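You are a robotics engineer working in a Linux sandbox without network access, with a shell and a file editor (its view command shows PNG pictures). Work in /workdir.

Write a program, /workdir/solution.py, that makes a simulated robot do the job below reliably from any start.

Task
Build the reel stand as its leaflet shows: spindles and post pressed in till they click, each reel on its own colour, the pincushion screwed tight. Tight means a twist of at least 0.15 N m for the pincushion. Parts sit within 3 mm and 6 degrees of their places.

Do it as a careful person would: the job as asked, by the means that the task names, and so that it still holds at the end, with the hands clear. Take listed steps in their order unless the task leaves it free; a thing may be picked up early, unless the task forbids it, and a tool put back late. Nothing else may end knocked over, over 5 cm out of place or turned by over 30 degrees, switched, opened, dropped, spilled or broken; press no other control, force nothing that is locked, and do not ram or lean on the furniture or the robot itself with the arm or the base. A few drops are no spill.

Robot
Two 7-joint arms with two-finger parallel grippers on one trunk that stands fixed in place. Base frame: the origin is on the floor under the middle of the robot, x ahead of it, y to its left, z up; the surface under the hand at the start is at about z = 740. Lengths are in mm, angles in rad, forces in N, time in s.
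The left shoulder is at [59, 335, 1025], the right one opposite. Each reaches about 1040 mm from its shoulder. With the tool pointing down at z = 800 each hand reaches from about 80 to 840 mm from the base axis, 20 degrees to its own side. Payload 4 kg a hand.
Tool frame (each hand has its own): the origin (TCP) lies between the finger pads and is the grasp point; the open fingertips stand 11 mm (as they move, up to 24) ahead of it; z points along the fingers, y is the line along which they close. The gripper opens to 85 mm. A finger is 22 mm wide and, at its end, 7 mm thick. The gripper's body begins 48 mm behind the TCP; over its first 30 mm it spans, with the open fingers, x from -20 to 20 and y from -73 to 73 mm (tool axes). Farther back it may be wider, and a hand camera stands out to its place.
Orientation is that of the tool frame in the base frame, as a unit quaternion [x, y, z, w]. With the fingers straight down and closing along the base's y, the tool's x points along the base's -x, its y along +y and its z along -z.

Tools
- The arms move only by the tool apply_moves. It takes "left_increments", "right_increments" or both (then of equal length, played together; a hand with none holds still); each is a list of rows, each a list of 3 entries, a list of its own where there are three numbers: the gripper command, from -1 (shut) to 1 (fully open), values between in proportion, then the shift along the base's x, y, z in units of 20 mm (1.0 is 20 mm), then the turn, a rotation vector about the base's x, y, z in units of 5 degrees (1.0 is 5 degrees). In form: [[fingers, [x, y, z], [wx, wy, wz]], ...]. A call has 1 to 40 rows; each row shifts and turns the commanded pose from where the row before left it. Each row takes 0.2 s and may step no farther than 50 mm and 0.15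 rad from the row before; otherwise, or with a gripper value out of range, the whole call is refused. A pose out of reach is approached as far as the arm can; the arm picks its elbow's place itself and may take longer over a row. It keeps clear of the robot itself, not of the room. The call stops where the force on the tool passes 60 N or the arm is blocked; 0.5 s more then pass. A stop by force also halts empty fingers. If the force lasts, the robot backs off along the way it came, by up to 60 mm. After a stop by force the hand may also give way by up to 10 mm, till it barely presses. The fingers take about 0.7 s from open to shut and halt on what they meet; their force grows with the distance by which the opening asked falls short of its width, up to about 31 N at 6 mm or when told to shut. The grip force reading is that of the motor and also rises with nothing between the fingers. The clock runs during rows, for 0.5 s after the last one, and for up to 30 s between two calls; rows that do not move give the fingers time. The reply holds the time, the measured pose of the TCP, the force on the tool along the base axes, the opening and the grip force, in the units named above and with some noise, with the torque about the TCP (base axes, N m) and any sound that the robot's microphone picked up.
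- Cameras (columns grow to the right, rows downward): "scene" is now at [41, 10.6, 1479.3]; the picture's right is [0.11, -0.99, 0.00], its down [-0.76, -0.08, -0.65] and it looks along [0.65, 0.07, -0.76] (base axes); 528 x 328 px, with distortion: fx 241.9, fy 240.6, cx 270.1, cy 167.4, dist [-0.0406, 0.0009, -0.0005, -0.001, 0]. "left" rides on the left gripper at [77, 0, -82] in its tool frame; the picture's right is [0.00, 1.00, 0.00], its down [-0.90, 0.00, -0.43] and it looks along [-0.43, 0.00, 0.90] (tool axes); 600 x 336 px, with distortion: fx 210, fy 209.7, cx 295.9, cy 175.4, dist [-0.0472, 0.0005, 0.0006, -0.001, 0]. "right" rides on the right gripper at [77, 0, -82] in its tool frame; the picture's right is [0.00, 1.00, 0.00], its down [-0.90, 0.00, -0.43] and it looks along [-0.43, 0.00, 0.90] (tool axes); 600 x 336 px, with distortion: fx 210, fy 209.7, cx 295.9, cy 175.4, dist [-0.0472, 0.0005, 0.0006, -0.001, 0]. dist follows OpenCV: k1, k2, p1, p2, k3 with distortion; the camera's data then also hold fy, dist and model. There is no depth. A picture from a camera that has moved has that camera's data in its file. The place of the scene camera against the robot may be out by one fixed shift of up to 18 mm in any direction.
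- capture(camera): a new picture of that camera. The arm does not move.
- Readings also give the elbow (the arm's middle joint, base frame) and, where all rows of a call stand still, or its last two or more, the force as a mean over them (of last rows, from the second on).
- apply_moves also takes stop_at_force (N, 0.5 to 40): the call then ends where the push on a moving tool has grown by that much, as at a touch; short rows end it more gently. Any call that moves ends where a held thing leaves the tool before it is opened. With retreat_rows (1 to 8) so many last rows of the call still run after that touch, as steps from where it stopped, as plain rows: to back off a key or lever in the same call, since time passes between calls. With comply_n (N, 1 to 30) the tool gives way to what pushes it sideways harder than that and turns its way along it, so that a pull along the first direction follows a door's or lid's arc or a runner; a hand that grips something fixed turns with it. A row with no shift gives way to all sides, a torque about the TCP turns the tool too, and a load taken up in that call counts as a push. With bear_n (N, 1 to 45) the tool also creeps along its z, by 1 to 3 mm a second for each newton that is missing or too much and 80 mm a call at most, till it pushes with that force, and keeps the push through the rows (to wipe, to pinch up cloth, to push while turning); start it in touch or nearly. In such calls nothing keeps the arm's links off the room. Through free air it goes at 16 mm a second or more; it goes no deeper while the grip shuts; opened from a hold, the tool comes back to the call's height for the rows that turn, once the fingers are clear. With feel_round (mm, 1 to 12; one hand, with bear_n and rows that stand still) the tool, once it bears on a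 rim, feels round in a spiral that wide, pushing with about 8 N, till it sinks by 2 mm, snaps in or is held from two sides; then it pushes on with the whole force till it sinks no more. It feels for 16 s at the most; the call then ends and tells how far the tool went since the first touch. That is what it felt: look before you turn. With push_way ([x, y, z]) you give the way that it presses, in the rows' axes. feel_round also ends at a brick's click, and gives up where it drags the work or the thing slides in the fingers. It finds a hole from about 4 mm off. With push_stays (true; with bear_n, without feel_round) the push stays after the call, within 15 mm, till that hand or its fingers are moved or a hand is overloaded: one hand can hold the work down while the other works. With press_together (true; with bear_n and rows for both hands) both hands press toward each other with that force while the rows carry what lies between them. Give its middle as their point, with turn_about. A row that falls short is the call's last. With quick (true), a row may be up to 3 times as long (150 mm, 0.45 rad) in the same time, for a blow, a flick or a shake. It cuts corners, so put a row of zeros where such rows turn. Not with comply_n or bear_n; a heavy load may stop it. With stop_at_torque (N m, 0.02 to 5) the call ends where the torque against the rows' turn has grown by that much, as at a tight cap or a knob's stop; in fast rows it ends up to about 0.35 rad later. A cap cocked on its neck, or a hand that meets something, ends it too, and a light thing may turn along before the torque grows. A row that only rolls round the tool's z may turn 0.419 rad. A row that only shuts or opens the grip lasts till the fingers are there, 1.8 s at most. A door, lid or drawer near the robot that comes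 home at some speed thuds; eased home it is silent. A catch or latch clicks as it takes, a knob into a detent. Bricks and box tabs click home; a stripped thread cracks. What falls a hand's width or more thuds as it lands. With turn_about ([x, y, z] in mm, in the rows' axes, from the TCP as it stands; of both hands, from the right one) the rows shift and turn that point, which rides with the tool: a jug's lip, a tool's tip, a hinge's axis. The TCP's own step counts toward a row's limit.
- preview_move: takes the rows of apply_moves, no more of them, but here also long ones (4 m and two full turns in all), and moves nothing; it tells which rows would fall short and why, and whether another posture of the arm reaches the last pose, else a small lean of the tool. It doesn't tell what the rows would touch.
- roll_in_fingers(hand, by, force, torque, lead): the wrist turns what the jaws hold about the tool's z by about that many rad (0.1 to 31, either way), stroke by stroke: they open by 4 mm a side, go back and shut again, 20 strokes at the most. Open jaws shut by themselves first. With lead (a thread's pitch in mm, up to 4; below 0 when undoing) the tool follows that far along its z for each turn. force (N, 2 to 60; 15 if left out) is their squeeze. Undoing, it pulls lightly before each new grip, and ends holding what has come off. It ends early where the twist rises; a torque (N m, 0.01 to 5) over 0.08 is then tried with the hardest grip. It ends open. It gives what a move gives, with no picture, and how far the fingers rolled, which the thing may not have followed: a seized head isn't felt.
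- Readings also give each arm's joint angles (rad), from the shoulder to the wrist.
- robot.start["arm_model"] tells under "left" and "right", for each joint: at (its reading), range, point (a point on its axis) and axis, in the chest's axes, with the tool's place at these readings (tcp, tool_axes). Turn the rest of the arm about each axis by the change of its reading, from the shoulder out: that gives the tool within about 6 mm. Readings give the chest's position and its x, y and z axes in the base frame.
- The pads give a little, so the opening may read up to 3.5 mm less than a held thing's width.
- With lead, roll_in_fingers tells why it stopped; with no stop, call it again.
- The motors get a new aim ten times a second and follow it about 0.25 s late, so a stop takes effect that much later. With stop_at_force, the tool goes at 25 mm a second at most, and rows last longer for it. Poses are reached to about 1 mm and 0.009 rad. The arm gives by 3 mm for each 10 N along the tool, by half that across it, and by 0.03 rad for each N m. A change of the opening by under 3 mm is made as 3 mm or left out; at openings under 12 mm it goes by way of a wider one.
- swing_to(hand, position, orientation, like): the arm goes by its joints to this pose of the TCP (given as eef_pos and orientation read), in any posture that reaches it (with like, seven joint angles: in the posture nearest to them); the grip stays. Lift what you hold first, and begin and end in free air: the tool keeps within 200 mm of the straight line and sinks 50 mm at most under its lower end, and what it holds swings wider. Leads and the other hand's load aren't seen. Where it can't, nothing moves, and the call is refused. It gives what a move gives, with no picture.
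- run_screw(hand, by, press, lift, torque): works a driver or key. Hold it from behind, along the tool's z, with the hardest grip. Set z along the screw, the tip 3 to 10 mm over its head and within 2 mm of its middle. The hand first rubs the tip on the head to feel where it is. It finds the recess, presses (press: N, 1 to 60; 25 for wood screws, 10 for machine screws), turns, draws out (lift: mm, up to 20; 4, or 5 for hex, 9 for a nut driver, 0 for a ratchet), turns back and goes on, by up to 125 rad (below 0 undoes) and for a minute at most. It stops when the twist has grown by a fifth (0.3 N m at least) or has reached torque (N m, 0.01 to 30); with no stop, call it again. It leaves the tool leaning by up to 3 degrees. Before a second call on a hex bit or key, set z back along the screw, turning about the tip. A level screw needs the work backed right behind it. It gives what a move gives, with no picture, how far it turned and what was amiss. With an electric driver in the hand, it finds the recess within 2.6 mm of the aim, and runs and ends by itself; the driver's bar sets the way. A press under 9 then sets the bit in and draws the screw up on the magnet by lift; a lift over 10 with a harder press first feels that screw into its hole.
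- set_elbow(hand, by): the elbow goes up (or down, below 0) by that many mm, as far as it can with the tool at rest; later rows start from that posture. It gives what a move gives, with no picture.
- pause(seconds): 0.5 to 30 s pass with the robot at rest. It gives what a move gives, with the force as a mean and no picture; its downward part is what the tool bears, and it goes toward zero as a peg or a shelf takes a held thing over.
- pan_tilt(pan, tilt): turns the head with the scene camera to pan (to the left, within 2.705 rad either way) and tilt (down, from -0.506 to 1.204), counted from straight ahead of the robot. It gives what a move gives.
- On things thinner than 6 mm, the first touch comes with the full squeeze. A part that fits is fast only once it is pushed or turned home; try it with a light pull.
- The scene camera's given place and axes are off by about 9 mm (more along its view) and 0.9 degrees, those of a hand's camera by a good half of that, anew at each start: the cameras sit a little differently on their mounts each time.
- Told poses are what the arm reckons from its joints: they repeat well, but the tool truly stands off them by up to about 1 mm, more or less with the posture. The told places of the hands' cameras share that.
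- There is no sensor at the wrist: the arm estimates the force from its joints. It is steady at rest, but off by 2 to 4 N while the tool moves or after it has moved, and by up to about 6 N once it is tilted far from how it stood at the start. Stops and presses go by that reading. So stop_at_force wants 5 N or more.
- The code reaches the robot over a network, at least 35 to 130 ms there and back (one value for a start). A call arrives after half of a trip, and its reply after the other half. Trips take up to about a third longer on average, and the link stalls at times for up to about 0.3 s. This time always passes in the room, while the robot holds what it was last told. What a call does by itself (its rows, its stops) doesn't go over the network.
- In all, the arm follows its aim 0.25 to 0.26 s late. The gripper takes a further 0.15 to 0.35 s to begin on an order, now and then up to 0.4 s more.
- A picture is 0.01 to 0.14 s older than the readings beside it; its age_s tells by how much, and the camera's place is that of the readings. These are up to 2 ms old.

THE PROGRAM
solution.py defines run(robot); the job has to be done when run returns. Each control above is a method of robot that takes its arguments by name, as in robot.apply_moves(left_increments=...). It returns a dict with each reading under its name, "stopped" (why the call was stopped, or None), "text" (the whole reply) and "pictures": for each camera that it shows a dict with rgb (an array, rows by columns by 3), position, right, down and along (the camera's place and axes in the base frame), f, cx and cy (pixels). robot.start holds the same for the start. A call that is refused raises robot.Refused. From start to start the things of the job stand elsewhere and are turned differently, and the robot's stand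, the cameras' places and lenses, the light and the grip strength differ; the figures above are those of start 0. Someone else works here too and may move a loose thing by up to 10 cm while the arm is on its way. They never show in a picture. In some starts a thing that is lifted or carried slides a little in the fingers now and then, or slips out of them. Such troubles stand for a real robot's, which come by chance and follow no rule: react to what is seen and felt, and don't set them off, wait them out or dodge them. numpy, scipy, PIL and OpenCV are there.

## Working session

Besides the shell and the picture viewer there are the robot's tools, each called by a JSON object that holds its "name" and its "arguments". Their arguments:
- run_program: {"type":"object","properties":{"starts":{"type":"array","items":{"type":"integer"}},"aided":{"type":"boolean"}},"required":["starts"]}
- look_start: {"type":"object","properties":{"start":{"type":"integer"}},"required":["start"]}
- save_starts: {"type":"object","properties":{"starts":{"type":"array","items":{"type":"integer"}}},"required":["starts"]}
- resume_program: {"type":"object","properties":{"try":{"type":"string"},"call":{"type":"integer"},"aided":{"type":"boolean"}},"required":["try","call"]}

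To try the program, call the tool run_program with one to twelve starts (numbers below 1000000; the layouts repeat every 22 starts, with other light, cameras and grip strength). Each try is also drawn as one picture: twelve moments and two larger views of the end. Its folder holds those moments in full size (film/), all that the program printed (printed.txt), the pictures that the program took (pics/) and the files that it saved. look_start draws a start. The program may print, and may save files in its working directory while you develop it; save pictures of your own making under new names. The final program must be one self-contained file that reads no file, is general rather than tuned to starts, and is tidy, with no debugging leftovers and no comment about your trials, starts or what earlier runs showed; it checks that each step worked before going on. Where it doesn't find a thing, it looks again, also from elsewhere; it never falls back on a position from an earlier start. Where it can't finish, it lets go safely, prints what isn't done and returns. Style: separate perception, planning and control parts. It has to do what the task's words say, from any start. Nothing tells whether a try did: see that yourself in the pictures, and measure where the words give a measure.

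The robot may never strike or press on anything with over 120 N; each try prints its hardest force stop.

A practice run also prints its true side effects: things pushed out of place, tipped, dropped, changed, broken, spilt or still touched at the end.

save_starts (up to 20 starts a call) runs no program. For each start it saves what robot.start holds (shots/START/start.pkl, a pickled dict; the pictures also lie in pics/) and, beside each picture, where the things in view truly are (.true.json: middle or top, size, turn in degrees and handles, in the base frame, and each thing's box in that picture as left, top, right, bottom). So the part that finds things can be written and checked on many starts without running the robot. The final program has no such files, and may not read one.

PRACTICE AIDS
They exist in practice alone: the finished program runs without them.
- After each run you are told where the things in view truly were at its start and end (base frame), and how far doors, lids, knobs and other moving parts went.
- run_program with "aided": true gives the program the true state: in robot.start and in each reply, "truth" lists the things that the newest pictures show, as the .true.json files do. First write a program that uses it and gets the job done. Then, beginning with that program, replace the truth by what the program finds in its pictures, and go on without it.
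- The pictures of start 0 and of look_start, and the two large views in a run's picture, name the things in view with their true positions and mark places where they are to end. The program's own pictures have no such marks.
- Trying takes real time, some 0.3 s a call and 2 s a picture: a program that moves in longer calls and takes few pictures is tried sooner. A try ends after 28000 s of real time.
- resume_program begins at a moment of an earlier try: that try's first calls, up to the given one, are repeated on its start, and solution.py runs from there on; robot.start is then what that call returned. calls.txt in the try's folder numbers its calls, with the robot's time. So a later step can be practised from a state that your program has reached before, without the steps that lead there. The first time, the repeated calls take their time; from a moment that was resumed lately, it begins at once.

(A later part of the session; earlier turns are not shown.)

{"name": "run_program", "arguments": {"starts": [145,246,347,448,549,650,751,852,953,1054,1155,1256]}}

```text
start 145: the program ran to its end; ended at 746 s after 501 calls; force stops 0; side effects: none; picture: runs/040_start145/film.png
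truly, at the start (base frame, mm): reel stand base middle [701.0, 84.0, 758.0], turned -89.0 degrees; red cotton reel middle [587.0, 291.0, 763.0], turned -6.0 degrees; orange cotton reel middle [582.0, -89.0, 763.0], turned -25.0 degrees; yellow cotton reel middle [734.0, 307.0, 763.0], turned -62.0 degrees; green cotton reel middle [709.0, 231.0, 763.0], turned -176.0 degrees; blue cotton reel middle [666.0, 291.0, 763.0], turned -110.0 degrees; purple cotton reel middle [803.0, 241.0, 763.0], turned -113.0 degrees; bobbin disc middle [606.0, -228.0, 752.0], turned -69.0 degrees; bobbin middle [678.0, -106.0, 746.0], turned -44.0 degrees; bobbin middle [576.0, -325.0, 746.0], turned -164.0 degrees; bobbin middle [692.0, -54.0, 746.0], turned 94.0 degrees; bobbin middle [766.0, -186.0, 746.0], turned -154.0 degrees; spindle middle [557.0, 444.0, 783.0], turned -97.0 degrees; spindle middle [597.0, 439.0, 783.0], turned -97.0 degrees; spindle middle [636.0, 434.0, 783.0], turned -97.0 degrees; spindle middle [676.0, 430.0, 783.0], turned -97.0 degrees
truly, at the end (base frame, mm): reel stand base middle [702.0, 88.0, 758.0], turned -84.0 degrees; red cotton reel middle [631.0, 119.0, 785.0], turned -17.0 degrees; orange cotton reel middle [693.0, 165.0, 785.0], turned -5.0 degrees; yellow cotton reel middle [765.0, 134.0, 785.0], turned -71.0 degrees; green cotton reel middle [773.0, 56.0, 785.0], turned 176.0 degrees; blue cotton reel middle [711.0, 10.0, 785.0], turned -127.0 degrees; purple cotton reel middle [639.0, 41.0, 785.0], turned -127.0 degrees; bobbin disc middle [702.0, 87.0, 869.0], turned -84.0 degrees; bobbin middle [706.0, 50.0, 871.0], turned 10.0 degrees; bobbin middle [740.0, 91.0, 871.0], turned -140.0 degrees; bobbin middle [698.0, 125.0, 871.0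], turned 151.0 degrees; bobbin middle [665.0, 83.0, 871.0], turned -126.0 degrees; spindle middle [765.0, 134.0, 786.0], turned -119.0 degrees; spindle middle [711.0, 10.0, 786.0], turned -129.0 degrees; spindle middle [694.0, 165.0, 786.0], turned -116.0 degrees; spindle middle [639.0, 41.0, 786.0], turned -127.0 degrees
Looking again: no post stands in sight
  at 246
Looking again: the right arm fell short by 5 mm
  at 399
Looking again: no cushion stands in sight
  at 422
Looking again: no cushion stands in sight
  at 435
Looking again: no cushion stands in sight
  at 449
Looking again: no cushion stands in sight
  at 465
Looking again: no cushion stands in sight
  at 482
Looking again: no cushion stands in sight
  at 501
Stopped: the cushion couldn't be fitted. Not done: 1 x cushion

start 246: the program ran to its end; ended at 1000 s after 680 calls; force stops 0; side effects: none; picture: runs/040_start246/film.png
truly, at the start (base frame, mm): reel stand base middle [728.0, -97.0, 758.0], turned -90.0 degrees; red cotton reel middle [558.0, 4.0, 763.0], turned -119.0 degrees; orange cotton reel middle [574.0, 67.0, 763.0], turned 3.0 degrees; yellow cotton reel middle [634.0, 68.0, 763.0], turned 64.0 degrees; green cotton reel middle [745.0, 117.0, 763.0], turned -32.0 degrees; blue cotton reel middle [775.0, 181.0, 763.0], turned 94.0 degrees; purple cotton reel middle [554.0, -71.0, 763.0], turned -54.0 degrees; bobbin disc middle [681.0, -303.0, 752.0], turned -173.0 degrees; bobbin middle [581.0, -275.0, 746.0], turned -113.0 degrees; bobbin middle [585.0, -449.0, 746.0], turned -4.0 degrees; bobbin middle [535.0, -261.0, 746.0], turned -54.0 degrees; bobbin middle [815.0, -397.0, 746.0], turned 151.0 degrees; spindle middle [585.0, 264.0, 783.0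], turned -81.0 degrees; spindle middle [624.0, 271.0, 783.0], turned -81.0 degrees; spindle middle [664.0, 277.0, 783.0], turned -81.0 degrees; spindle middle [703.0, 284.0, 783.0], turned -81.0 degrees
truly, at the end (base frame, mm): reel stand base middle [729.0, -97.0, 758.0], turned -90.0 degrees; red cotton reel middle [662.0, -58.0, 785.0], turned -118.0 degrees; orange cotton reel middle [729.0, -20.0, 785.0], turned 2.0 degrees; yellow cotton reel middle [797.0, -58.0, 785.0], turned 50.0 degrees; green cotton reel middle [797.0, -136.0, 785.0], turned -51.0 degrees; blue cotton reel middle [729.0, -175.0, 785.0], turned 68.0 degrees; purple cotton reel middle [662.0, -136.0, 785.0], turned -63.0 degrees; bobbin disc middle [729.0, -97.0, 869.0], turned -179.0 degrees; bobbin middle [730.0, -135.0, 871.0], turned -52.0 degrees; bobbin middle [729.0, -60.0, 871.0], turned 81.0 degrees; bobbin middle [767.0, -96.0, 871.0], turned -45.0 degrees; bobbin middle [692.0, -98.0, 871.0], turned -144.0 degrees; spindle middle [797.0, -136.0, 786.0], turned -106.0 degrees; spindle middle [797.0, -58.0, 786.0], turned -103.0 degrees; spindle middle [729.0, -175.0, 786.0], turned -112.0 degrees; spindle middle [729.0, -19.0, 786.0], turned -104.0 degrees
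191 reel 0.90 [ 0.6  0.1 -2.9]
348 bobbin 0.49 [-1.8  0.7  0.2]
677 tight 2156.0 [0.02 0.01 0.05 0.45 0.51] 0.1

start 347: the program ran to its end; ended at 958 s after 687 calls; force stops 0; side effects: none; picture: runs/040_start347/film.png
truly, at the start (base frame, mm): reel stand base middle [689.0, -23.0, 758.0], turned 172.0 degrees; red cotton reel middle [608.0, 175.0, 763.0], turned -52.0 degrees; orange cotton reel middle [778.0, 236.0, 763.0], turned 77.0 degrees; yellow cotton reel middle [530.0, 191.0, 763.0], turned 97.0 degrees; green cotton reel middle [743.0, 420.0, 763.0], turned -174.0 degrees; blue cotton reel middle [643.0, 289.0, 763.0], turned -9.0 degrees; purple cotton reel middle [708.0, 159.0, 763.0], turned -152.0 degrees; bobbin disc middle [567.0, -249.0, 752.0], turned 127.0 degrees; bobbin middle [803.0, -299.0, 746.0], turned 120.0 degrees; bobbin middle [724.0, -360.0, 746.0], turned 89.0 degrees; bobbin middle [688.0, -268.0, 746.0], turned 82.0 degrees; bobbin middle [748.0, -291.0, 746.0], turned -161.0 degrees; spindle middle [602.0, 362.0, 783.0], turned -89.0 degrees; spindle middle [642.0, 362.0, 783.0], turned -89.0 degrees; spindle middle [682.0, 363.0, 783.0], turned -89.0 degrees; spindle middle [722.0, 363.0, 783.0], turned -89.0 degrees
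truly, at the end (base frame, mm): reel stand base middle [691.0, -22.0, 758.0], turned 173.0 degrees; red cotton reel middle [739.0, 40.0, 785.0], turned -60.0 degrees; orange cotton reel middle [769.0, -32.0, 785.0], turned 58.0 degrees; yellow cotton reel middle [722.0, -94.0, 785.0], turned 81.0 degrees; green cotton reel middle [645.0, -84.0, 785.0], turned 139.0 degrees; blue cotton reel middle [614.0, -11.0, 785.0], turned -36.0 degrees; purple cotton reel middle [661.0, 50.0, 785.0], turned -159.0 degrees; bobbin disc middle [691.0, -22.0, 869.0], turned 83.0 degrees; bobbin middle [654.0, -18.0, 871.0], turned 138.0 degrees; bobbin middle [696.0, 15.0, 871.0], turned 153.0 degrees; bobbin middle [729.0, -26.0, 871.0], turned 91.0 degrees; bobbin middle [687.0, -59.0, 871.0], turned -112.0 degrees; spindle middle [769.0, -32.0, 786.0], turned -119.0 degrees; spindle middle [739.0, 40.0, 786.0], turned -115.0 degrees; spindle middle [721.0, -94.0, 786.0], turned -125.0 degrees; spindle middle [661.0, 50.0, 786.0], turned -117.0 degrees
Looking again: the bobbin isn't where it was
  at 339
684 tight 2156.0 [ 0.13 -0.06 -0.1   0.27  0.38] 0.14

start 448: the program ran to its end; ended at 998 s after 678 calls; force stops 0; side effects: none; picture: runs/040_start448/film.png
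truly, at the start (base frame, mm): reel stand base middle [704.0, -10.0, 758.0], turned -83.0 degrees; red cotton reel middle [528.0, 105.0, 763.0], turned -54.0 degrees; orange cotton reel middle [593.0, 293.0, 763.0], turned -80.0 degrees; yellow cotton reel middle [719.0, 283.0, 763.0], turned -8.0 degrees; green cotton reel middle [728.0, 205.0, 763.0], turned -140.0 degrees; blue cotton reel middle [657.0, 244.0, 763.0], turned 23.0 degrees; purple cotton reel middle [802.0, 236.0, 763.0], turned 100.0 degrees; bobbin disc middle [611.0, -208.0, 752.0], turned -173.0 degrees; bobbin middle [725.0, -169.0, 746.0], turned -61.0 degrees; bobbin middle [762.0, -349.0, 746.0], turned 177.0 degrees; bobbin middle [605.0, -320.0, 746.0], turned -165.0 degrees; bobbin middle [680.0, -332.0, 746.0], turned 16.0 degrees; spindle middle [605.0, 356.0, 783.0], turned -90.0 degrees; spindle middle [645.0, 356.0, 783.0], turned -90.0 degrees; spindle middle [685.0, 356.0, 783.0], turned -90.0 degrees; spindle middle [725.0, 355.0, 783.0], turned -90.0 degrees
truly, at the end (base frame, mm): reel stand base middle [705.0, -11.0, 758.0], turned -84.0 degrees; red cotton reel middle [635.0, 20.0, 785.0], turned -57.0 degrees; orange cotton reel middle [697.0, 66.0, 785.0], turned -80.0 degrees; yellow cotton reel middle [767.0, 35.0, 785.0], turned -27.0 degrees; green cotton reel middle [776.0, -42.0, 785.0], turned -158.0 degrees; blue cotton reel middle [714.0, -89.0, 785.0], turned -1.0 degrees; purple cotton reel middle [643.0, -56.0, 785.0], turned 68.0 degrees; bobbin disc middle [705.0, -11.0, 869.0], turned -173.0 degrees; bobbin middle [701.0, 27.0, 871.0], turned 4.0 degrees; bobbin middle [668.0, -16.0, 871.0], turned -174.0 degrees; bobbin middle [743.0, -6.0, 871.0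], turned -141.0 degrees; bobbin middle [710.0, -48.0, 871.0], turned 80.0 degrees; spindle middle [777.0, -42.0, 786.0], turned -121.0 degrees; spindle middle [768.0, 35.0, 786.0], turned -116.0 degrees; spindle middle [714.0, -88.0, 786.0], turned -126.0 degrees; spindle middle [697.0, 67.0, 786.0], turned -115.0 degrees
675 tight 2142.0 [-0.03  0.13 -0.14  0.3   0.56] 0.19

start 549: the program ran to its end; ended at 748 s after 423 calls; force stops 0; side effects: rs reel blue on the floor; picture: runs/040_start549/film.png
truly, at the start (base frame, mm): reel stand base middle [704.0, -13.0, 758.0], turned -89.0 degrees; red cotton reel middle [806.0, 361.0, 763.0], turned -126.0 degrees; orange cotton reel middle [548.0, -62.0, 763.0], turned 128.0 degrees; yellow cotton reel middle [766.0, 224.0, 763.0], turned -138.0 degrees; green cotton reel middle [715.0, 138.0, 763.0], turned -18.0 degrees; blue cotton reel middle [622.0, 190.0, 763.0], turned 85.0 degrees; purple cotton reel middle [782.0, 148.0, 763.0], turned -74.0 degrees; bobbin disc middle [653.0, -260.0, 752.0], turned -95.0 degrees; bobbin middle [611.0, -354.0, 746.0], turned 134.0 degrees; bobbin middle [547.0, -122.0, 746.0], turned -103.0 degrees; bobbin middle [594.0, -451.0, 746.0], turned -31.0 degrees; bobbin middle [695.0, -466.0, 746.0], turned -6.0 degrees; spindle middle [595.0, 300.0, 783.0], turned -90.0 degrees; spindle middle [635.0, 300.0, 783.0], turned -90.0 degrees; spindle middle [675.0, 300.0, 783.0], turned -90.0 degrees; spindle middle [715.0, 300.0, 783.0], turned -90.0 degrees
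truly, at the end (base frame, mm): 
Looking again: the reel has left the fingers
  at 187
Looking again: no reel stands in sight
  at 205
Looking again: no reel stands in sight
  at 222
Looking again: no reel stands in sight
  at 238
Looking again: no reel stands in sight
  at 255
Looking again: no reel stands in sight
  at 271
Looking again: the reel isn't where it was
  at 313
Looking again: no reel stands in sight
  at 330
Looking again: no reel stands in sight
  at 348
Looking again: the reel isn't where it was
  at 367
Looking again: no reel stands in sight
  at 385
Looking again: no reel stands in sight
  at 401
Looking again: the reel isn't where it was
  at 422
Stopped: the reel couldn't be fitted. Not done: 3 x reel, 1 x post, 1 x disc, 4 x bobbin, 1 x cushion

start 650: the program ran to its end; ended at 928 s after 676 calls; force stops 0; side effects: none; picture: runs/040_start650/film.png
truly, at the start (base frame, mm): reel stand base middle [713.0, -68.0, 758.0], turned -95.0 degrees; red cotton reel middle [637.0, 88.0, 763.0], turned -99.0 degrees; orange cotton reel middle [559.0, 5.0, 763.0], turned 135.0 degrees; yellow cotton reel middle [763.0, 370.0, 763.0], turned 58.0 degrees; green cotton reel middle [622.0, 237.0, 763.0], turned 60.0 degrees; blue cotton reel middle [593.0, 169.0, 763.0], turned -29.0 degrees; purple cotton reel middle [738.0, 115.0, 763.0], turned -14.0 degrees; bobbin disc middle [679.0, -273.0, 752.0], turned -22.0 degrees; bobbin middle [550.0, -266.0, 746.0], turned 107.0 degrees; bobbin middle [684.0, -417.0, 746.0], turned 122.0 degrees; bobbin middle [816.0, -327.0, 746.0], turned -160.0 degrees; bobbin middle [569.0, -351.0, 746.0], turned -55.0 degrees; spindle middle [595.0, 300.0, 783.0], turned -90.0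 degrees; spindle middle [635.0, 300.0, 783.0], turned -90.0 degrees; spindle middle [675.0, 300.0, 783.0], turned -90.0 degrees; spindle middle [715.0, 300.0, 783.0], turned -90.0 degrees
truly, at the end (base frame, mm): reel stand base middle [716.0, -69.0, 758.0], turned -96.0 degrees; red cotton reel middle [653.0, -23.0, 785.0], turned -107.0 degrees; orange cotton reel middle [724.0, 9.0, 785.0], turned 142.0 degrees; yellow cotton reel middle [787.0, -37.0, 785.0], turned 28.0 degrees; green cotton reel middle [779.0, -114.0, 785.0], turned 47.0 degrees; blue cotton reel middle [709.0, -147.0, 785.0], turned -48.0 degrees; purple cotton reel middle [645.0, -101.0, 785.0], turned -32.0 degrees; bobbin disc middle [716.0, -69.0, 869.0], turned -7.0 degrees; bobbin middle [753.0, -73.0, 871.0], turned 108.0 degrees; bobbin middle [711.0, -106.0, 871.0], turned 179.0 degrees; bobbin middle [678.0, -64.0, 871.0], turned -148.0 degrees; bobbin middle [721.0, -31.0, 871.0], turned 12.0 degrees; spindle middle [787.0, -36.0, 786.0], turned -113.0 degrees; spindle middle [779.0, -114.0, 786.0], turned -119.0 degrees; spindle middle [723.0, 9.0, 786.0], turned -112.0 degrees; spindle middle [708.0, -146.0, 786.0], turned -123.0 degrees
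673 tight 2142.0 [0.03 0.02 0.   0.21 0.63] 0.15

start 751: the program ran to its end; ended at 1077 s after 752 calls; force stops 0; side effects: none; picture: runs/040_start751/film.png
truly, at the start (base frame, mm): reel stand base middle [706.0, -1.0, 758.0], turned -87.0 degrees; red cotton reel middle [556.0, 93.0, 763.0], turned -137.0 degrees; orange cotton reel middle [544.0, 12.0, 763.0], turned -141.0 degrees; yellow cotton reel middle [660.0, 419.0, 763.0], turned -44.0 degrees; green cotton reel middle [650.0, 185.0, 763.0], turned 5.0 degrees; blue cotton reel middle [727.0, 175.0, 763.0], turned -78.0 degrees; purple cotton reel middle [647.0, 267.0, 763.0], turned -144.0 degrees; bobbin disc middle [603.0, -255.0, 752.0], turned -83.0 degrees; bobbin middle [699.0, -309.0, 746.0], turned 120.0 degrees; bobbin middle [730.0, -169.0, 746.0], turned 3.0 degrees; bobbin middle [549.0, -150.0, 746.0], turned 83.0 degrees; bobbin middle [761.0, -261.0, 746.0], turned -100.0 degrees; spindle middle [590.0, 352.0, 783.0], turned -92.0 degrees; spindle middle [630.0, 350.0, 783.0], turned -92.0 degrees; spindle middle [670.0, 349.0, 783.0], turned -92.0 degrees; spindle middle [710.0, 347.0, 783.0], turned -92.0 degrees
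truly, at the end (base frame, mm): reel stand base middle [705.0, 1.0, 758.0], turned -88.0 degrees; red cotton reel middle [637.0, 38.0, 785.0], turned -138.0 degrees; orange cotton reel middle [704.0, 78.0, 785.0], turned -129.0 degrees; yellow cotton reel middle [772.0, 41.0, 785.0], turned -75.0 degrees; green cotton reel middle [775.0, -37.0, 785.0], turned -10.0 degrees; blue cotton reel middle [707.0, -77.0, 785.0], turned -101.0 degrees; purple cotton reel middle [639.0, -41.0, 785.0], turned -170.0 degrees; bobbin disc middle [706.0, 1.0, 869.0], turned -89.0 degrees; bobbin middle [706.0, -37.0, 871.0], turned -179.0 degrees; bobbin middle [705.0, 38.0, 871.0], turned 58.0 degrees; bobbin middle [743.0, 2.0, 871.0], turned 78.0 degrees; bobbin middle [668.0, 0.0, 871.0], turned -77.0 degrees; spindle middle [774.0, -36.0, 786.0], turned -123.0 degrees; spindle middle [772.0, 42.0, 786.0], turned -123.0 degrees; spindle middle [703.0, 79.0, 786.0], turned -36.0 degrees; spindle middle [708.0, -77.0, 786.0], turned -126.0 degrees
Looking again: the spindle has left the fingers
  at 76
fallen 0.95 [(60, 0.51), (77, 0.61), (103, 0.7), (123, 0.52)]
101 inspect spindle [ 672. -151.  744.] 0.95
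lead -0.68 -0.96
101 right spindle [ 672. -151.  744.] right 10.0 lean -20 8 to [ 568. -420.  744.] 90
116 set down spindle (0, 0) -0.2
118 right spindle [ 568. -383.  744.] left 0.1 lean -52 8 to [590. 353. 746.] 0
138 set down spindle (0, 0) 0.2
spot 0.36
296 reel 0.88 [-2.  -0.8 -2.1]
347 pressed on post True
749 tight 2156.0 [ 0.01  0.06 -0.07  0.26  0.66] 0.22

start 852: the program ran to its end; ended at 1001 s after 703 calls; force stops 0; side effects: none; picture: runs/040_start852/film.png
truly, at the start (base frame, mm): reel stand base middle [711.0, -46.0, 758.0], turned -87.0 degrees; red cotton reel middle [775.0, 215.0, 763.0], turned -59.0 degrees; orange cotton reel middle [555.0, -54.0, 763.0], turned 76.0 degrees; yellow cotton reel middle [639.0, 112.0, 763.0], turned 8.0 degrees; green cotton reel middle [633.0, 183.0, 763.0], turned 58.0 degrees; blue cotton reel middle [566.0, 187.0, 763.0], turned 64.0 degrees; purple cotton reel middle [772.0, 128.0, 763.0], turned -141.0 degrees; bobbin disc middle [660.0, -313.0, 752.0], turned -117.0 degrees; bobbin middle [558.0, -206.0, 746.0], turned -124.0 degrees; bobbin middle [697.0, -424.0, 746.0], turned -42.0 degrees; bobbin middle [762.0, -354.0, 746.0], turned -84.0 degrees; bobbin middle [771.0, -423.0, 746.0], turned -163.0 degrees; spindle middle [586.0, 338.0, 783.0], turned -99.0 degrees; spindle middle [626.0, 332.0, 783.0], turned -99.0 degrees; spindle middle [665.0, 325.0, 783.0], turned -99.0 degrees; spindle middle [705.0, 319.0, 783.0], turned -99.0 degrees
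truly, at the end (base frame, mm): reel stand base middle [714.0, -46.0, 758.0], turned -87.0 degrees; red cotton reel middle [645.0, -11.0, 785.0], turned -79.0 degrees; orange cotton reel middle [710.0, 32.0, 785.0], turned 74.0 degrees; yellow cotton reel middle [779.0, -4.0, 785.0], turned 3.0 degrees; green cotton reel middle [784.0, -83.0, 785.0], turned 37.0 degrees; blue cotton reel middle [717.0, -125.0, 785.0], turned 44.0 degrees; purple cotton reel middle [649.0, -89.0, 785.0], turned -160.0 degrees; bobbin disc middle [714.0, -46.0, 869.0], turned -88.0 degrees; bobbin middle [751.0, -45.0, 871.0], turned -117.0 degrees; bobbin middle [715.0, -84.0, 871.0], turned 26.0 degrees; bobbin middle [713.0, -8.0, 871.0], turned -44.0 degrees; bobbin middle [676.0, -48.0, 871.0], turned -131.0 degrees; spindle middle [783.0, -82.0, 786.0], turned -131.0 degrees; spindle middle [779.0, -4.0, 786.0], turned -126.0 degrees; spindle middle [718.0, -124.0, 786.0], turned -134.0 degrees; spindle middle [710.0, 32.0, 786.0], turned -128.0 degrees
Looking again: the reel isn't where it was
  at 148
high reel 4.5
313 disc 0.89 [ 0.2 -0.  -4.6]
700 tight 2156.0 [0.03 0.1  0.18 0.39 0.7 ] 0.18

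start 953: the program ran to its end; ended at 956 s after 669 calls; force stops 0; side effects: none; picture: runs/040_start953/film.png
truly, at the start (base frame, mm): reel stand base middle [704.0, -12.0, 758.0], turned -91.0 degrees; red cotton reel middle [646.0, 138.0, 763.0], turned -85.0 degrees; orange cotton reel middle [799.0, 275.0, 763.0], turned -157.0 degrees; yellow cotton reel middle [563.0, 125.0, 763.0], turned 89.0 degrees; green cotton reel middle [658.0, 281.0, 763.0], turned 21.0 degrees; blue cotton reel middle [626.0, 208.0, 763.0], turned 10.0 degrees; purple cotton reel middle [777.0, 179.0, 763.0], turned 38.0 degrees; bobbin disc middle [606.0, -230.0, 752.0], turned -114.0 degrees; bobbin middle [814.0, -370.0, 746.0], turned -97.0 degrees; bobbin middle [564.0, 43.0, 746.0], turned -126.0 degrees; bobbin middle [729.0, -309.0, 746.0], turned -153.0 degrees; bobbin middle [643.0, -391.0, 746.0], turned 46.0 degrees; spindle middle [572.0, 368.0, 783.0], turned -91.0 degrees; spindle middle [612.0, 368.0, 783.0], turned -91.0 degrees; spindle middle [652.0, 367.0, 783.0], turned -91.0 degrees; spindle middle [692.0, 367.0, 783.0], turned -91.0 degrees
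truly, at the end (base frame, mm): reel stand base middle [705.0, -10.0, 758.0], turned -92.0 degrees; red cotton reel middle [639.0, 31.0, 785.0], turned -96.0 degrees; orange cotton reel middle [707.0, 68.0, 785.0], turned -176.0 degrees; yellow cotton reel middle [774.0, 28.0, 785.0], turned 86.0 degrees; green cotton reel middle [771.0, -51.0, 785.0], turned -4.0 degrees; blue cotton reel middle [703.0, -88.0, 785.0], turned -12.0 degrees; purple cotton reel middle [636.0, -47.0, 785.0], turned 13.0 degrees; bobbin disc middle [705.0, -9.0, 869.0], turned -92.0 degrees; bobbin middle [668.0, -8.0, 871.0], turned -68.0 degrees; bobbin middle [743.0, -11.0, 871.0], turned -116.0 degrees; bobbin middle [704.0, -47.0, 871.0], turned -94.0 degrees; bobbin middle [707.0, 28.0, 871.0], turned 118.0 degrees; spindle middle [774.0, 27.0, 786.0], turned -119.0 degrees; spindle middle [771.0, -50.0, 786.0], turned -125.0 degrees; spindle middle [703.0, -88.0, 786.0], turned -129.0 degrees; spindle middle [639.0, 31.0, 786.0], turned -123.0 degrees
666 tight 2156.0 [-0.02 -0.04  0.14  0.3   0.4 ] 0.2

start 1054: the program ran to its end; ended at 938 s after 675 calls; force stops 0; side effects: none; picture: runs/040_start1054/film.png
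truly, at the start (base frame, mm): reel stand base middle [719.0, 61.0, 758.0], turned -85.0 degrees; red cotton reel middle [747.0, 271.0, 763.0], turned -88.0 degrees; orange cotton reel middle [562.0, 204.0, 763.0], turned -110.0 degrees; yellow cotton reel middle [803.0, 461.0, 763.0], turned -174.0 degrees; green cotton reel middle [568.0, 61.0, 763.0], turned -7.0 degrees; blue cotton reel middle [650.0, 312.0, 763.0], turned -146.0 degrees; purple cotton reel middle [580.0, 280.0, 763.0], turned -113.0 degrees; bobbin disc middle [721.0, -270.0, 752.0], turned 87.0 degrees; bobbin middle [626.0, -336.0, 746.0], turned -156.0 degrees; bobbin middle [738.0, -353.0, 746.0], turned -165.0 degrees; bobbin middle [617.0, -151.0, 746.0], turned 5.0 degrees; bobbin middle [566.0, -140.0, 746.0], turned -92.0 degrees; spindle middle [595.0, 400.0, 783.0], turned -90.0 degrees; spindle middle [635.0, 400.0, 783.0], turned -90.0 degrees; spindle middle [675.0, 400.0, 783.0], turned -90.0 degrees; spindle middle [715.0, 400.0, 783.0], turned -90.0 degrees
truly, at the end (base frame, mm): reel stand base middle [720.0, 61.0, 758.0], turned -85.0 degrees; red cotton reel middle [650.0, 94.0, 785.0], turned -105.0 degrees; orange cotton reel middle [713.0, 138.0, 785.0], turned -113.0 degrees; yellow cotton reel middle [784.0, 106.0, 785.0], turned 128.0 degrees; green cotton reel middle [791.0, 28.0, 785.0], turned -1.0 degrees; blue cotton reel middle [727.0, -17.0, 785.0], turned -172.0 degrees; purple cotton reel middle [657.0, 16.0, 785.0], turned -134.0 degrees; bobbin disc middle [720.0, 61.0, 869.0], turned 95.0 degrees; bobbin middle [716.0, 98.0, 871.0], turned -83.0 degrees; bobbin middle [682.0, 57.0, 871.0], turned -132.0 degrees; bobbin middle [723.0, 23.0, 871.0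], turned 55.0 degrees; bobbin middle [757.0, 64.0, 871.0], turned -93.0 degrees; spindle middle [791.0, 28.0, 786.0], turned -122.0 degrees; spindle middle [783.0, 106.0, 786.0], turned -119.0 degrees; spindle middle [727.0, -17.0, 786.0], turned -127.0 degrees; spindle middle [712.0, 139.0, 786.0], turned -114.0 degrees
321 bobbin 0.89 [ 0.   1.  -3.1]
377 cushion 1.00 [ 0.2  1.4 -2.7]
672 tight 2170.0 [-0.11 -0.12  0.11  0.44  0.61] 0.18

start 1155: the program ran to its end; ended at 1009 s after 714 calls; force stops 0; side effects: none; picture: runs/040_start1155/film.png
truly, at the start (base frame, mm): reel stand base middle [717.0, 83.0, 758.0], turned 180.0 degrees; red cotton reel middle [723.0, 371.0, 763.0], turned -155.0 degrees; orange cotton reel middle [533.0, 356.0, 763.0], turned 16.0 degrees; yellow cotton reel middle [601.0, 249.0, 763.0], turned -82.0 degrees; green cotton reel middle [568.0, 148.0, 763.0], turned 157.0 degrees; blue cotton reel middle [794.0, 513.0, 763.0], turned -129.0 degrees; purple cotton reel middle [702.0, 276.0, 763.0], turned -164.0 degrees; bobbin disc middle [634.0, -214.0, 752.0], turned 92.0 degrees; bobbin middle [588.0, -56.0, 746.0], turned 169.0 degrees; bobbin middle [822.0, -161.0, 746.0], turned 10.0 degrees; bobbin middle [632.0, -54.0, 746.0], turned 119.0 degrees; bobbin middle [778.0, -172.0, 746.0], turned -48.0 degrees; spindle middle [595.0, 450.0, 783.0], turned -90.0 degrees; spindle middle [635.0, 450.0, 783.0], turned -90.0 degrees; spindle middle [675.0, 450.0, 783.0], turned -90.0 degrees; spindle middle [715.0, 450.0, 783.0], turned -90.0 degrees
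truly, at the end (base frame, mm): reel stand base middle [717.0, 84.0, 758.0], turned 180.0 degrees; red cotton reel middle [757.0, 152.0, 785.0], turned -173.0 degrees; orange cotton reel middle [794.0, 85.0, 785.0], turned -4.0 degrees; yellow cotton reel middle [756.0, 17.0, 785.0], turned -104.0 degrees; green cotton reel middle [678.0, 18.0, 785.0], turned 149.0 degrees; blue cotton reel middle [639.0, 84.0, 785.0], turned -166.0 degrees; purple cotton reel middle [678.0, 152.0, 785.0], turned -176.0 degrees; bobbin disc middle [717.0, 85.0, 869.0], turned 90.0 degrees; bobbin middle [755.0, 85.0, 871.0], turned -175.0 degrees; bobbin middle [680.0, 85.0, 871.0], turned 42.0 degrees; bobbin middle [718.0, 122.0, 871.0], turned 96.0 degrees; bobbin middle [717.0, 47.0, 871.0], turned -1.0 degrees; spindle middle [795.0, 84.0, 786.0], turned -121.0 degrees; spindle middle [756.0, 152.0, 786.0], turned -117.0 degrees; spindle middle [756.0, 17.0, 786.0], turned -126.0 degrees; spindle middle [678.0, 152.0, 786.0], turned -117.0 degrees
Looking again: the reel isn't where it was
  at 184
304 pressed on post True
324 wiggle disc 2.5 at -0.5
710 tight 2156.0 [ 0.09 -0.12 -0.1   0.52  0.72] 0.2

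start 1256: the program ran to its end; ended at 954 s after 683 calls; force stops 0; side effects: none; picture: runs/040_start1256/film.png
truly, at the start (base frame, mm): reel stand base middle [704.0, -73.0, 758.0], turned 94.0 degrees; red cotton reel middle [755.0, 160.0, 763.0], turned -174.0 degrees; orange cotton reel middle [586.0, 85.0, 763.0], turned -59.0 degrees; yellow cotton reel middle [686.0, 125.0, 763.0], turned -143.0 degrees; green cotton reel middle [549.0, -13.0, 763.0], turned 75.0 degrees; blue cotton reel middle [582.0, 163.0, 763.0], turned -117.0 degrees; purple cotton reel middle [793.0, 78.0, 763.0], turned 3.0 degrees; bobbin disc middle [592.0, -278.0, 752.0], turned -97.0 degrees; bobbin middle [562.0, -388.0, 746.0], turned 145.0 degrees; bobbin middle [736.0, -247.0, 746.0], turned -102.0 degrees; bobbin middle [787.0, -391.0, 746.0], turned 44.0 degrees; bobbin middle [808.0, -266.0, 746.0], turned -175.0 degrees; spindle middle [557.0, 278.0, 783.0], turned -97.0 degrees; spindle middle [596.0, 272.0, 783.0], turned -97.0 degrees; spindle middle [636.0, 267.0, 783.0], turned -97.0 degrees; spindle middle [676.0, 262.0, 783.0], turned -97.0 degrees
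truly, at the end (base frame, mm): reel stand base middle [706.0, -70.0, 758.0], turned 94.0 degrees; red cotton reel middle [775.0, -104.0, 785.0], turned 164.0 degrees; orange cotton reel middle [712.0, -148.0, 785.0], turned -72.0 degrees; yellow cotton reel middle [641.0, -115.0, 785.0], turned -163.0 degrees; green cotton reel middle [636.0, -36.0, 785.0], turned 69.0 degrees; blue cotton reel middle [700.0, 7.0, 785.0], turned -128.0 degrees; purple cotton reel middle [770.0, -28.0, 785.0], turned -6.0 degrees; bobbin disc middle [706.0, -70.0, 869.0], turned -86.0 degrees; bobbin middle [743.0, -67.0, 871.0], turned 172.0 degrees; bobbin middle [709.0, -108.0, 871.0], turned -40.0 degrees; bobbin middle [704.0, -33.0, 871.0], turned 123.0 degrees; bobbin middle [669.0, -73.0, 871.0], turned -158.0 degrees; spindle middle [776.0, -105.0, 786.0], turned -123.0 degrees; spindle middle [770.0, -27.0, 786.0], turned -128.0 degrees; spindle middle [711.0, -148.0, 786.0], turned -128.0 degrees; spindle middle [700.0, 7.0, 786.0], turned -118.0 degrees
59 spindle 0.86 [ -0.2   1.  -19.1]
61 gauged -13.1
63 spindle 1.00 [-0.7  1.4 -4.1]
680 tight 2156.0 [ 0.04 -0.04  0.02  0.41  0.3 ] 0.12
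```

```bash
cd /workdir && ls && python lg.py 040_start145 380 430 | cut -c1-260
```

```text
build.sh
cal0_left.npy
cal0_right.npy
cal1.py
calobs.pkl
dev.py
drops.py
e1.py
e2.py
e3.py
e4.py
e5.py
e6.py
ed.py
explore.py
lg.py
m2.py
m3.py
mont.py
mounts.pkl
o1.txt
o2.txt
peek.py
pics
rec.py
replay.py
resume.py
runs
shots
show.py
solution.py
src
src_v1
src_v2
start0
strips.npy
t1.py
t10.py
t11.py
t12.py
t13.py
t14.py
t15.py
t16.py
t17.py
t18.py
t19.py
t2.py
t20.py
t21.py
t22.py
t23.py
t24.py
t25.py
t26.py
t27.py
t28.py
t29.py
t3.py
t30.py
t31.py
t32.py
t33.py
t34.py
t35.py
t36.py
t37.py
t38.py
t39.py
t4.py
t40.py
t5.py
t6.py
t7.py
t8.py
t9.py
tt.py
tw.py
v
vis.py
x1.py
x2.py
x3.py
x4.py
x5.py
x6.py
x7.py
x8.py
380 capture right take>seize>confirm>look
381 t581 r 1  p774.4,-245.6,821.3 y7 F-0.1,0.4,0.4 w54.4   take>seize>move
382 t584 r 11 [6.0] p775.7,-245.2,771.7 y7 F-0.9,0.7,0.8 w54.4   take>seize>feel_to
383 capture right take>seize>confirm>look
384 t586 r 1  p776.1,-245.2,772.4 y7 F-0.1,-0.1,3.3 w44.5   take>seize>grip>set_opening
385 t587 r 3  p775.6,-245.1,797.8 y7 F-0.7,-0.3,-1.3 w44.5   take>rise>move
386 t589 r 6  p776.0,-244.9,948.0 y7 F-0.8,-1.6,-2.2 w44.5   put>insert>start_on_seat>aim>travel>rise>move
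387 t591 r 9  p698.1,80.1,951.2 y49 F-0.3,-0.7,-0.6 w44.5   put>insert>start_on_seat>aim>travel>move
388 capture right put>insert>start_on_seat>aim>look
389 t593 r 3  p696.8,78.8,929.2 y48 F-0.5,-0.8,0.2 w44.5   put>insert>start_on_seat>move
390 t594 r 1  p697.8,80.0,931.4 y48 F-1.9,-2.7,0.2 w44.5   put>insert>start_on_seat>move
391 t597 r 16 [6.0] p696.7,78.8,918.7 y48 F-2.4,-0.8,-3.4 w44.5 STOP  put>insert>start_on_seat>feel_to
392 t598 r 7  p694.9,82.6,919.0 y18 F-4.1,-2.3,1.0 w44.5   put>insert>start_on_seat>catch_thread
393 t599 r 1  p695.0,82.5,919.1 y18 F-3.2,-1.2,-4.3 w44.5   put>insert>start_on_seat>catch_thread>ease
394 t600 r 2  p696.8,82.4,922.3 y18 F-0.6,-1.7,-12.4 w44.5   put>insert>start_on_seat>catch_thread>is_held_down
395 t601 r 1  p696.7,82.3,919.3 y18 F-0.5,-2.4,-9.3 w44.5   put>insert>start_on_seat>catch_thread>is_held_down
396 t602 r 4  p696.6,78.6,923.2 y48 F1.1,-2.1,2.0 w44.5   put>insert>start_on_seat>catch_thread>move
397 t603 r 1  p696.9,78.6,923.2 y48 F-0.1,-3.4,6.4 w44.5   put>insert>start_on_seat>catch_thread>move
398 t604 r 1  p696.9,78.7,923.2 y48 F-1.9,-3.5,11.5 w44.5   put>insert>start_on_seat>catch_thread>move
399 t605 r 2  p696.9,78.9,923.3 y48 F0.0,-1.8,6.5 w44.5   let_go>is_held_down
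400 t606 r 1  p697.0,79.0,923.2 y48 F-1.7,-3.3,11.1 w44.5   let_go>is_held_down
401 t607 r 1  p697.2,78.9,923.3 y48 F0.5,-1.7,0.0 w54.4   let_go>release>set_opening
402 t608 r 1  p696.2,78.8,928.9 y48 F-0.6,-2.1,0.1 w54.4   look_again>sweep_views>rise>move
403 t608 r 1  p697.0,78.8,939.5 y48 F-0.9,-0.4,0.4 w54.4   look_again>sweep_views>rise>move
404 t612 r 11  p610.3,-349.1,984.6 y-0 F0.2,0.5,-0.6 w85.3   look_again>sweep_views>look_from>travel>move
405 t614 r 1  p610.2,-350.0,985.6 y-0 F-0.5,-0.1,-0.9 w85.3   look_again>sweep_views>look_from>travel>move
406 capture right look_again>sweep_views>look_from>look
407 t616 r 3  p709.6,-321.4,985.9 y0 F-0.2,-1.0,-1.5 w85.3   look_again>sweep_views>look_from>travel>move
408 t616 r 1  p709.7,-319.9,984.1 y-0 F0.9,-1.9,0.2 w85.3   look_again>sweep_views>look_from>travel>move
409 capture right look_again>sweep_views>look_from>look
410 t618 r 5  p641.4,-160.3,984.6 y15 F2.4,-1.7,-1.3 w85.3   look_again>sweep_views>look_from>travel>move
411 t620 r 1  p639.1,-159.5,985.7 y15 F3.2,-1.6,-0.6 w85.3   look_again>sweep_views>look_from>travel>move
412 capture right look_again>sweep_views>look_from>look
413 t623 r 8  p540.7,-438.1,990.2 y-0 F-0.4,0.6,-0.4 w85.3   look_again>use>park>travel>move
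414 t624 r 1  p539.7,-442.1,989.5 y-0 F-0.1,1.8,-1.1 w85.3   look_again>use>park>travel>move
415 t626 l 3  p610.0,351.2,984.7 y-0 F0.1,0.2,-0.6 w85.3   look_again>sweep_views>look_from>travel>move
416 t628 l 1  p610.0,348.8,984.9 y0 F0.2,0.5,-0.4 w85.3   look_again>sweep_views>look_from>travel>move
417 capture left look_again>sweep_views>look_from>look
418 t629 l 3  p709.9,319.9,984.9 y0 F-0.9,0.6,-0.6 w85.3   look_again>sweep_views>look_from>travel>move
419 capture left look_again>sweep_views>look_from>look
420 t631 l 5  p639.9,160.5,985.5 y-15 F1.0,2.0,1.3 w85.3   look_again>sweep_views>look_from>travel>move
421 capture left look_again>sweep_views>look_from>look
422 t640 l 4  p549.6,289.6,984.4 y0 F0.8,1.6,-1.0 w85.3   look_again>sweep_views>look_from>travel>move
423 capture left look_again>sweep_views>look_from>look
424 t641 l 3  p650.7,259.4,985.3 y-0 F0.2,0.9,1.4 w85.3   look_again>sweep_views>look_from>travel>move
425 capture left look_again>sweep_views>look_from>look
426 t642 l 5  p579.3,100.2,984.5 y-15 F0.6,2.2,1.1 w85.3   look_again>sweep_views>look_from>travel>move
427 capture left look_again>sweep_views>look_from>look
428 t645 l 9  p540.4,440.9,990.0 y0 F-0.1,-0.4,-1.0 w85.3   look_again>use>park>travel>move
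429 t646 r 2  p549.5,-409.4,984.8 y0 F0.7,0.0,-2.9 w85.3   look_again>sweep_views>look_from>travel>move
```

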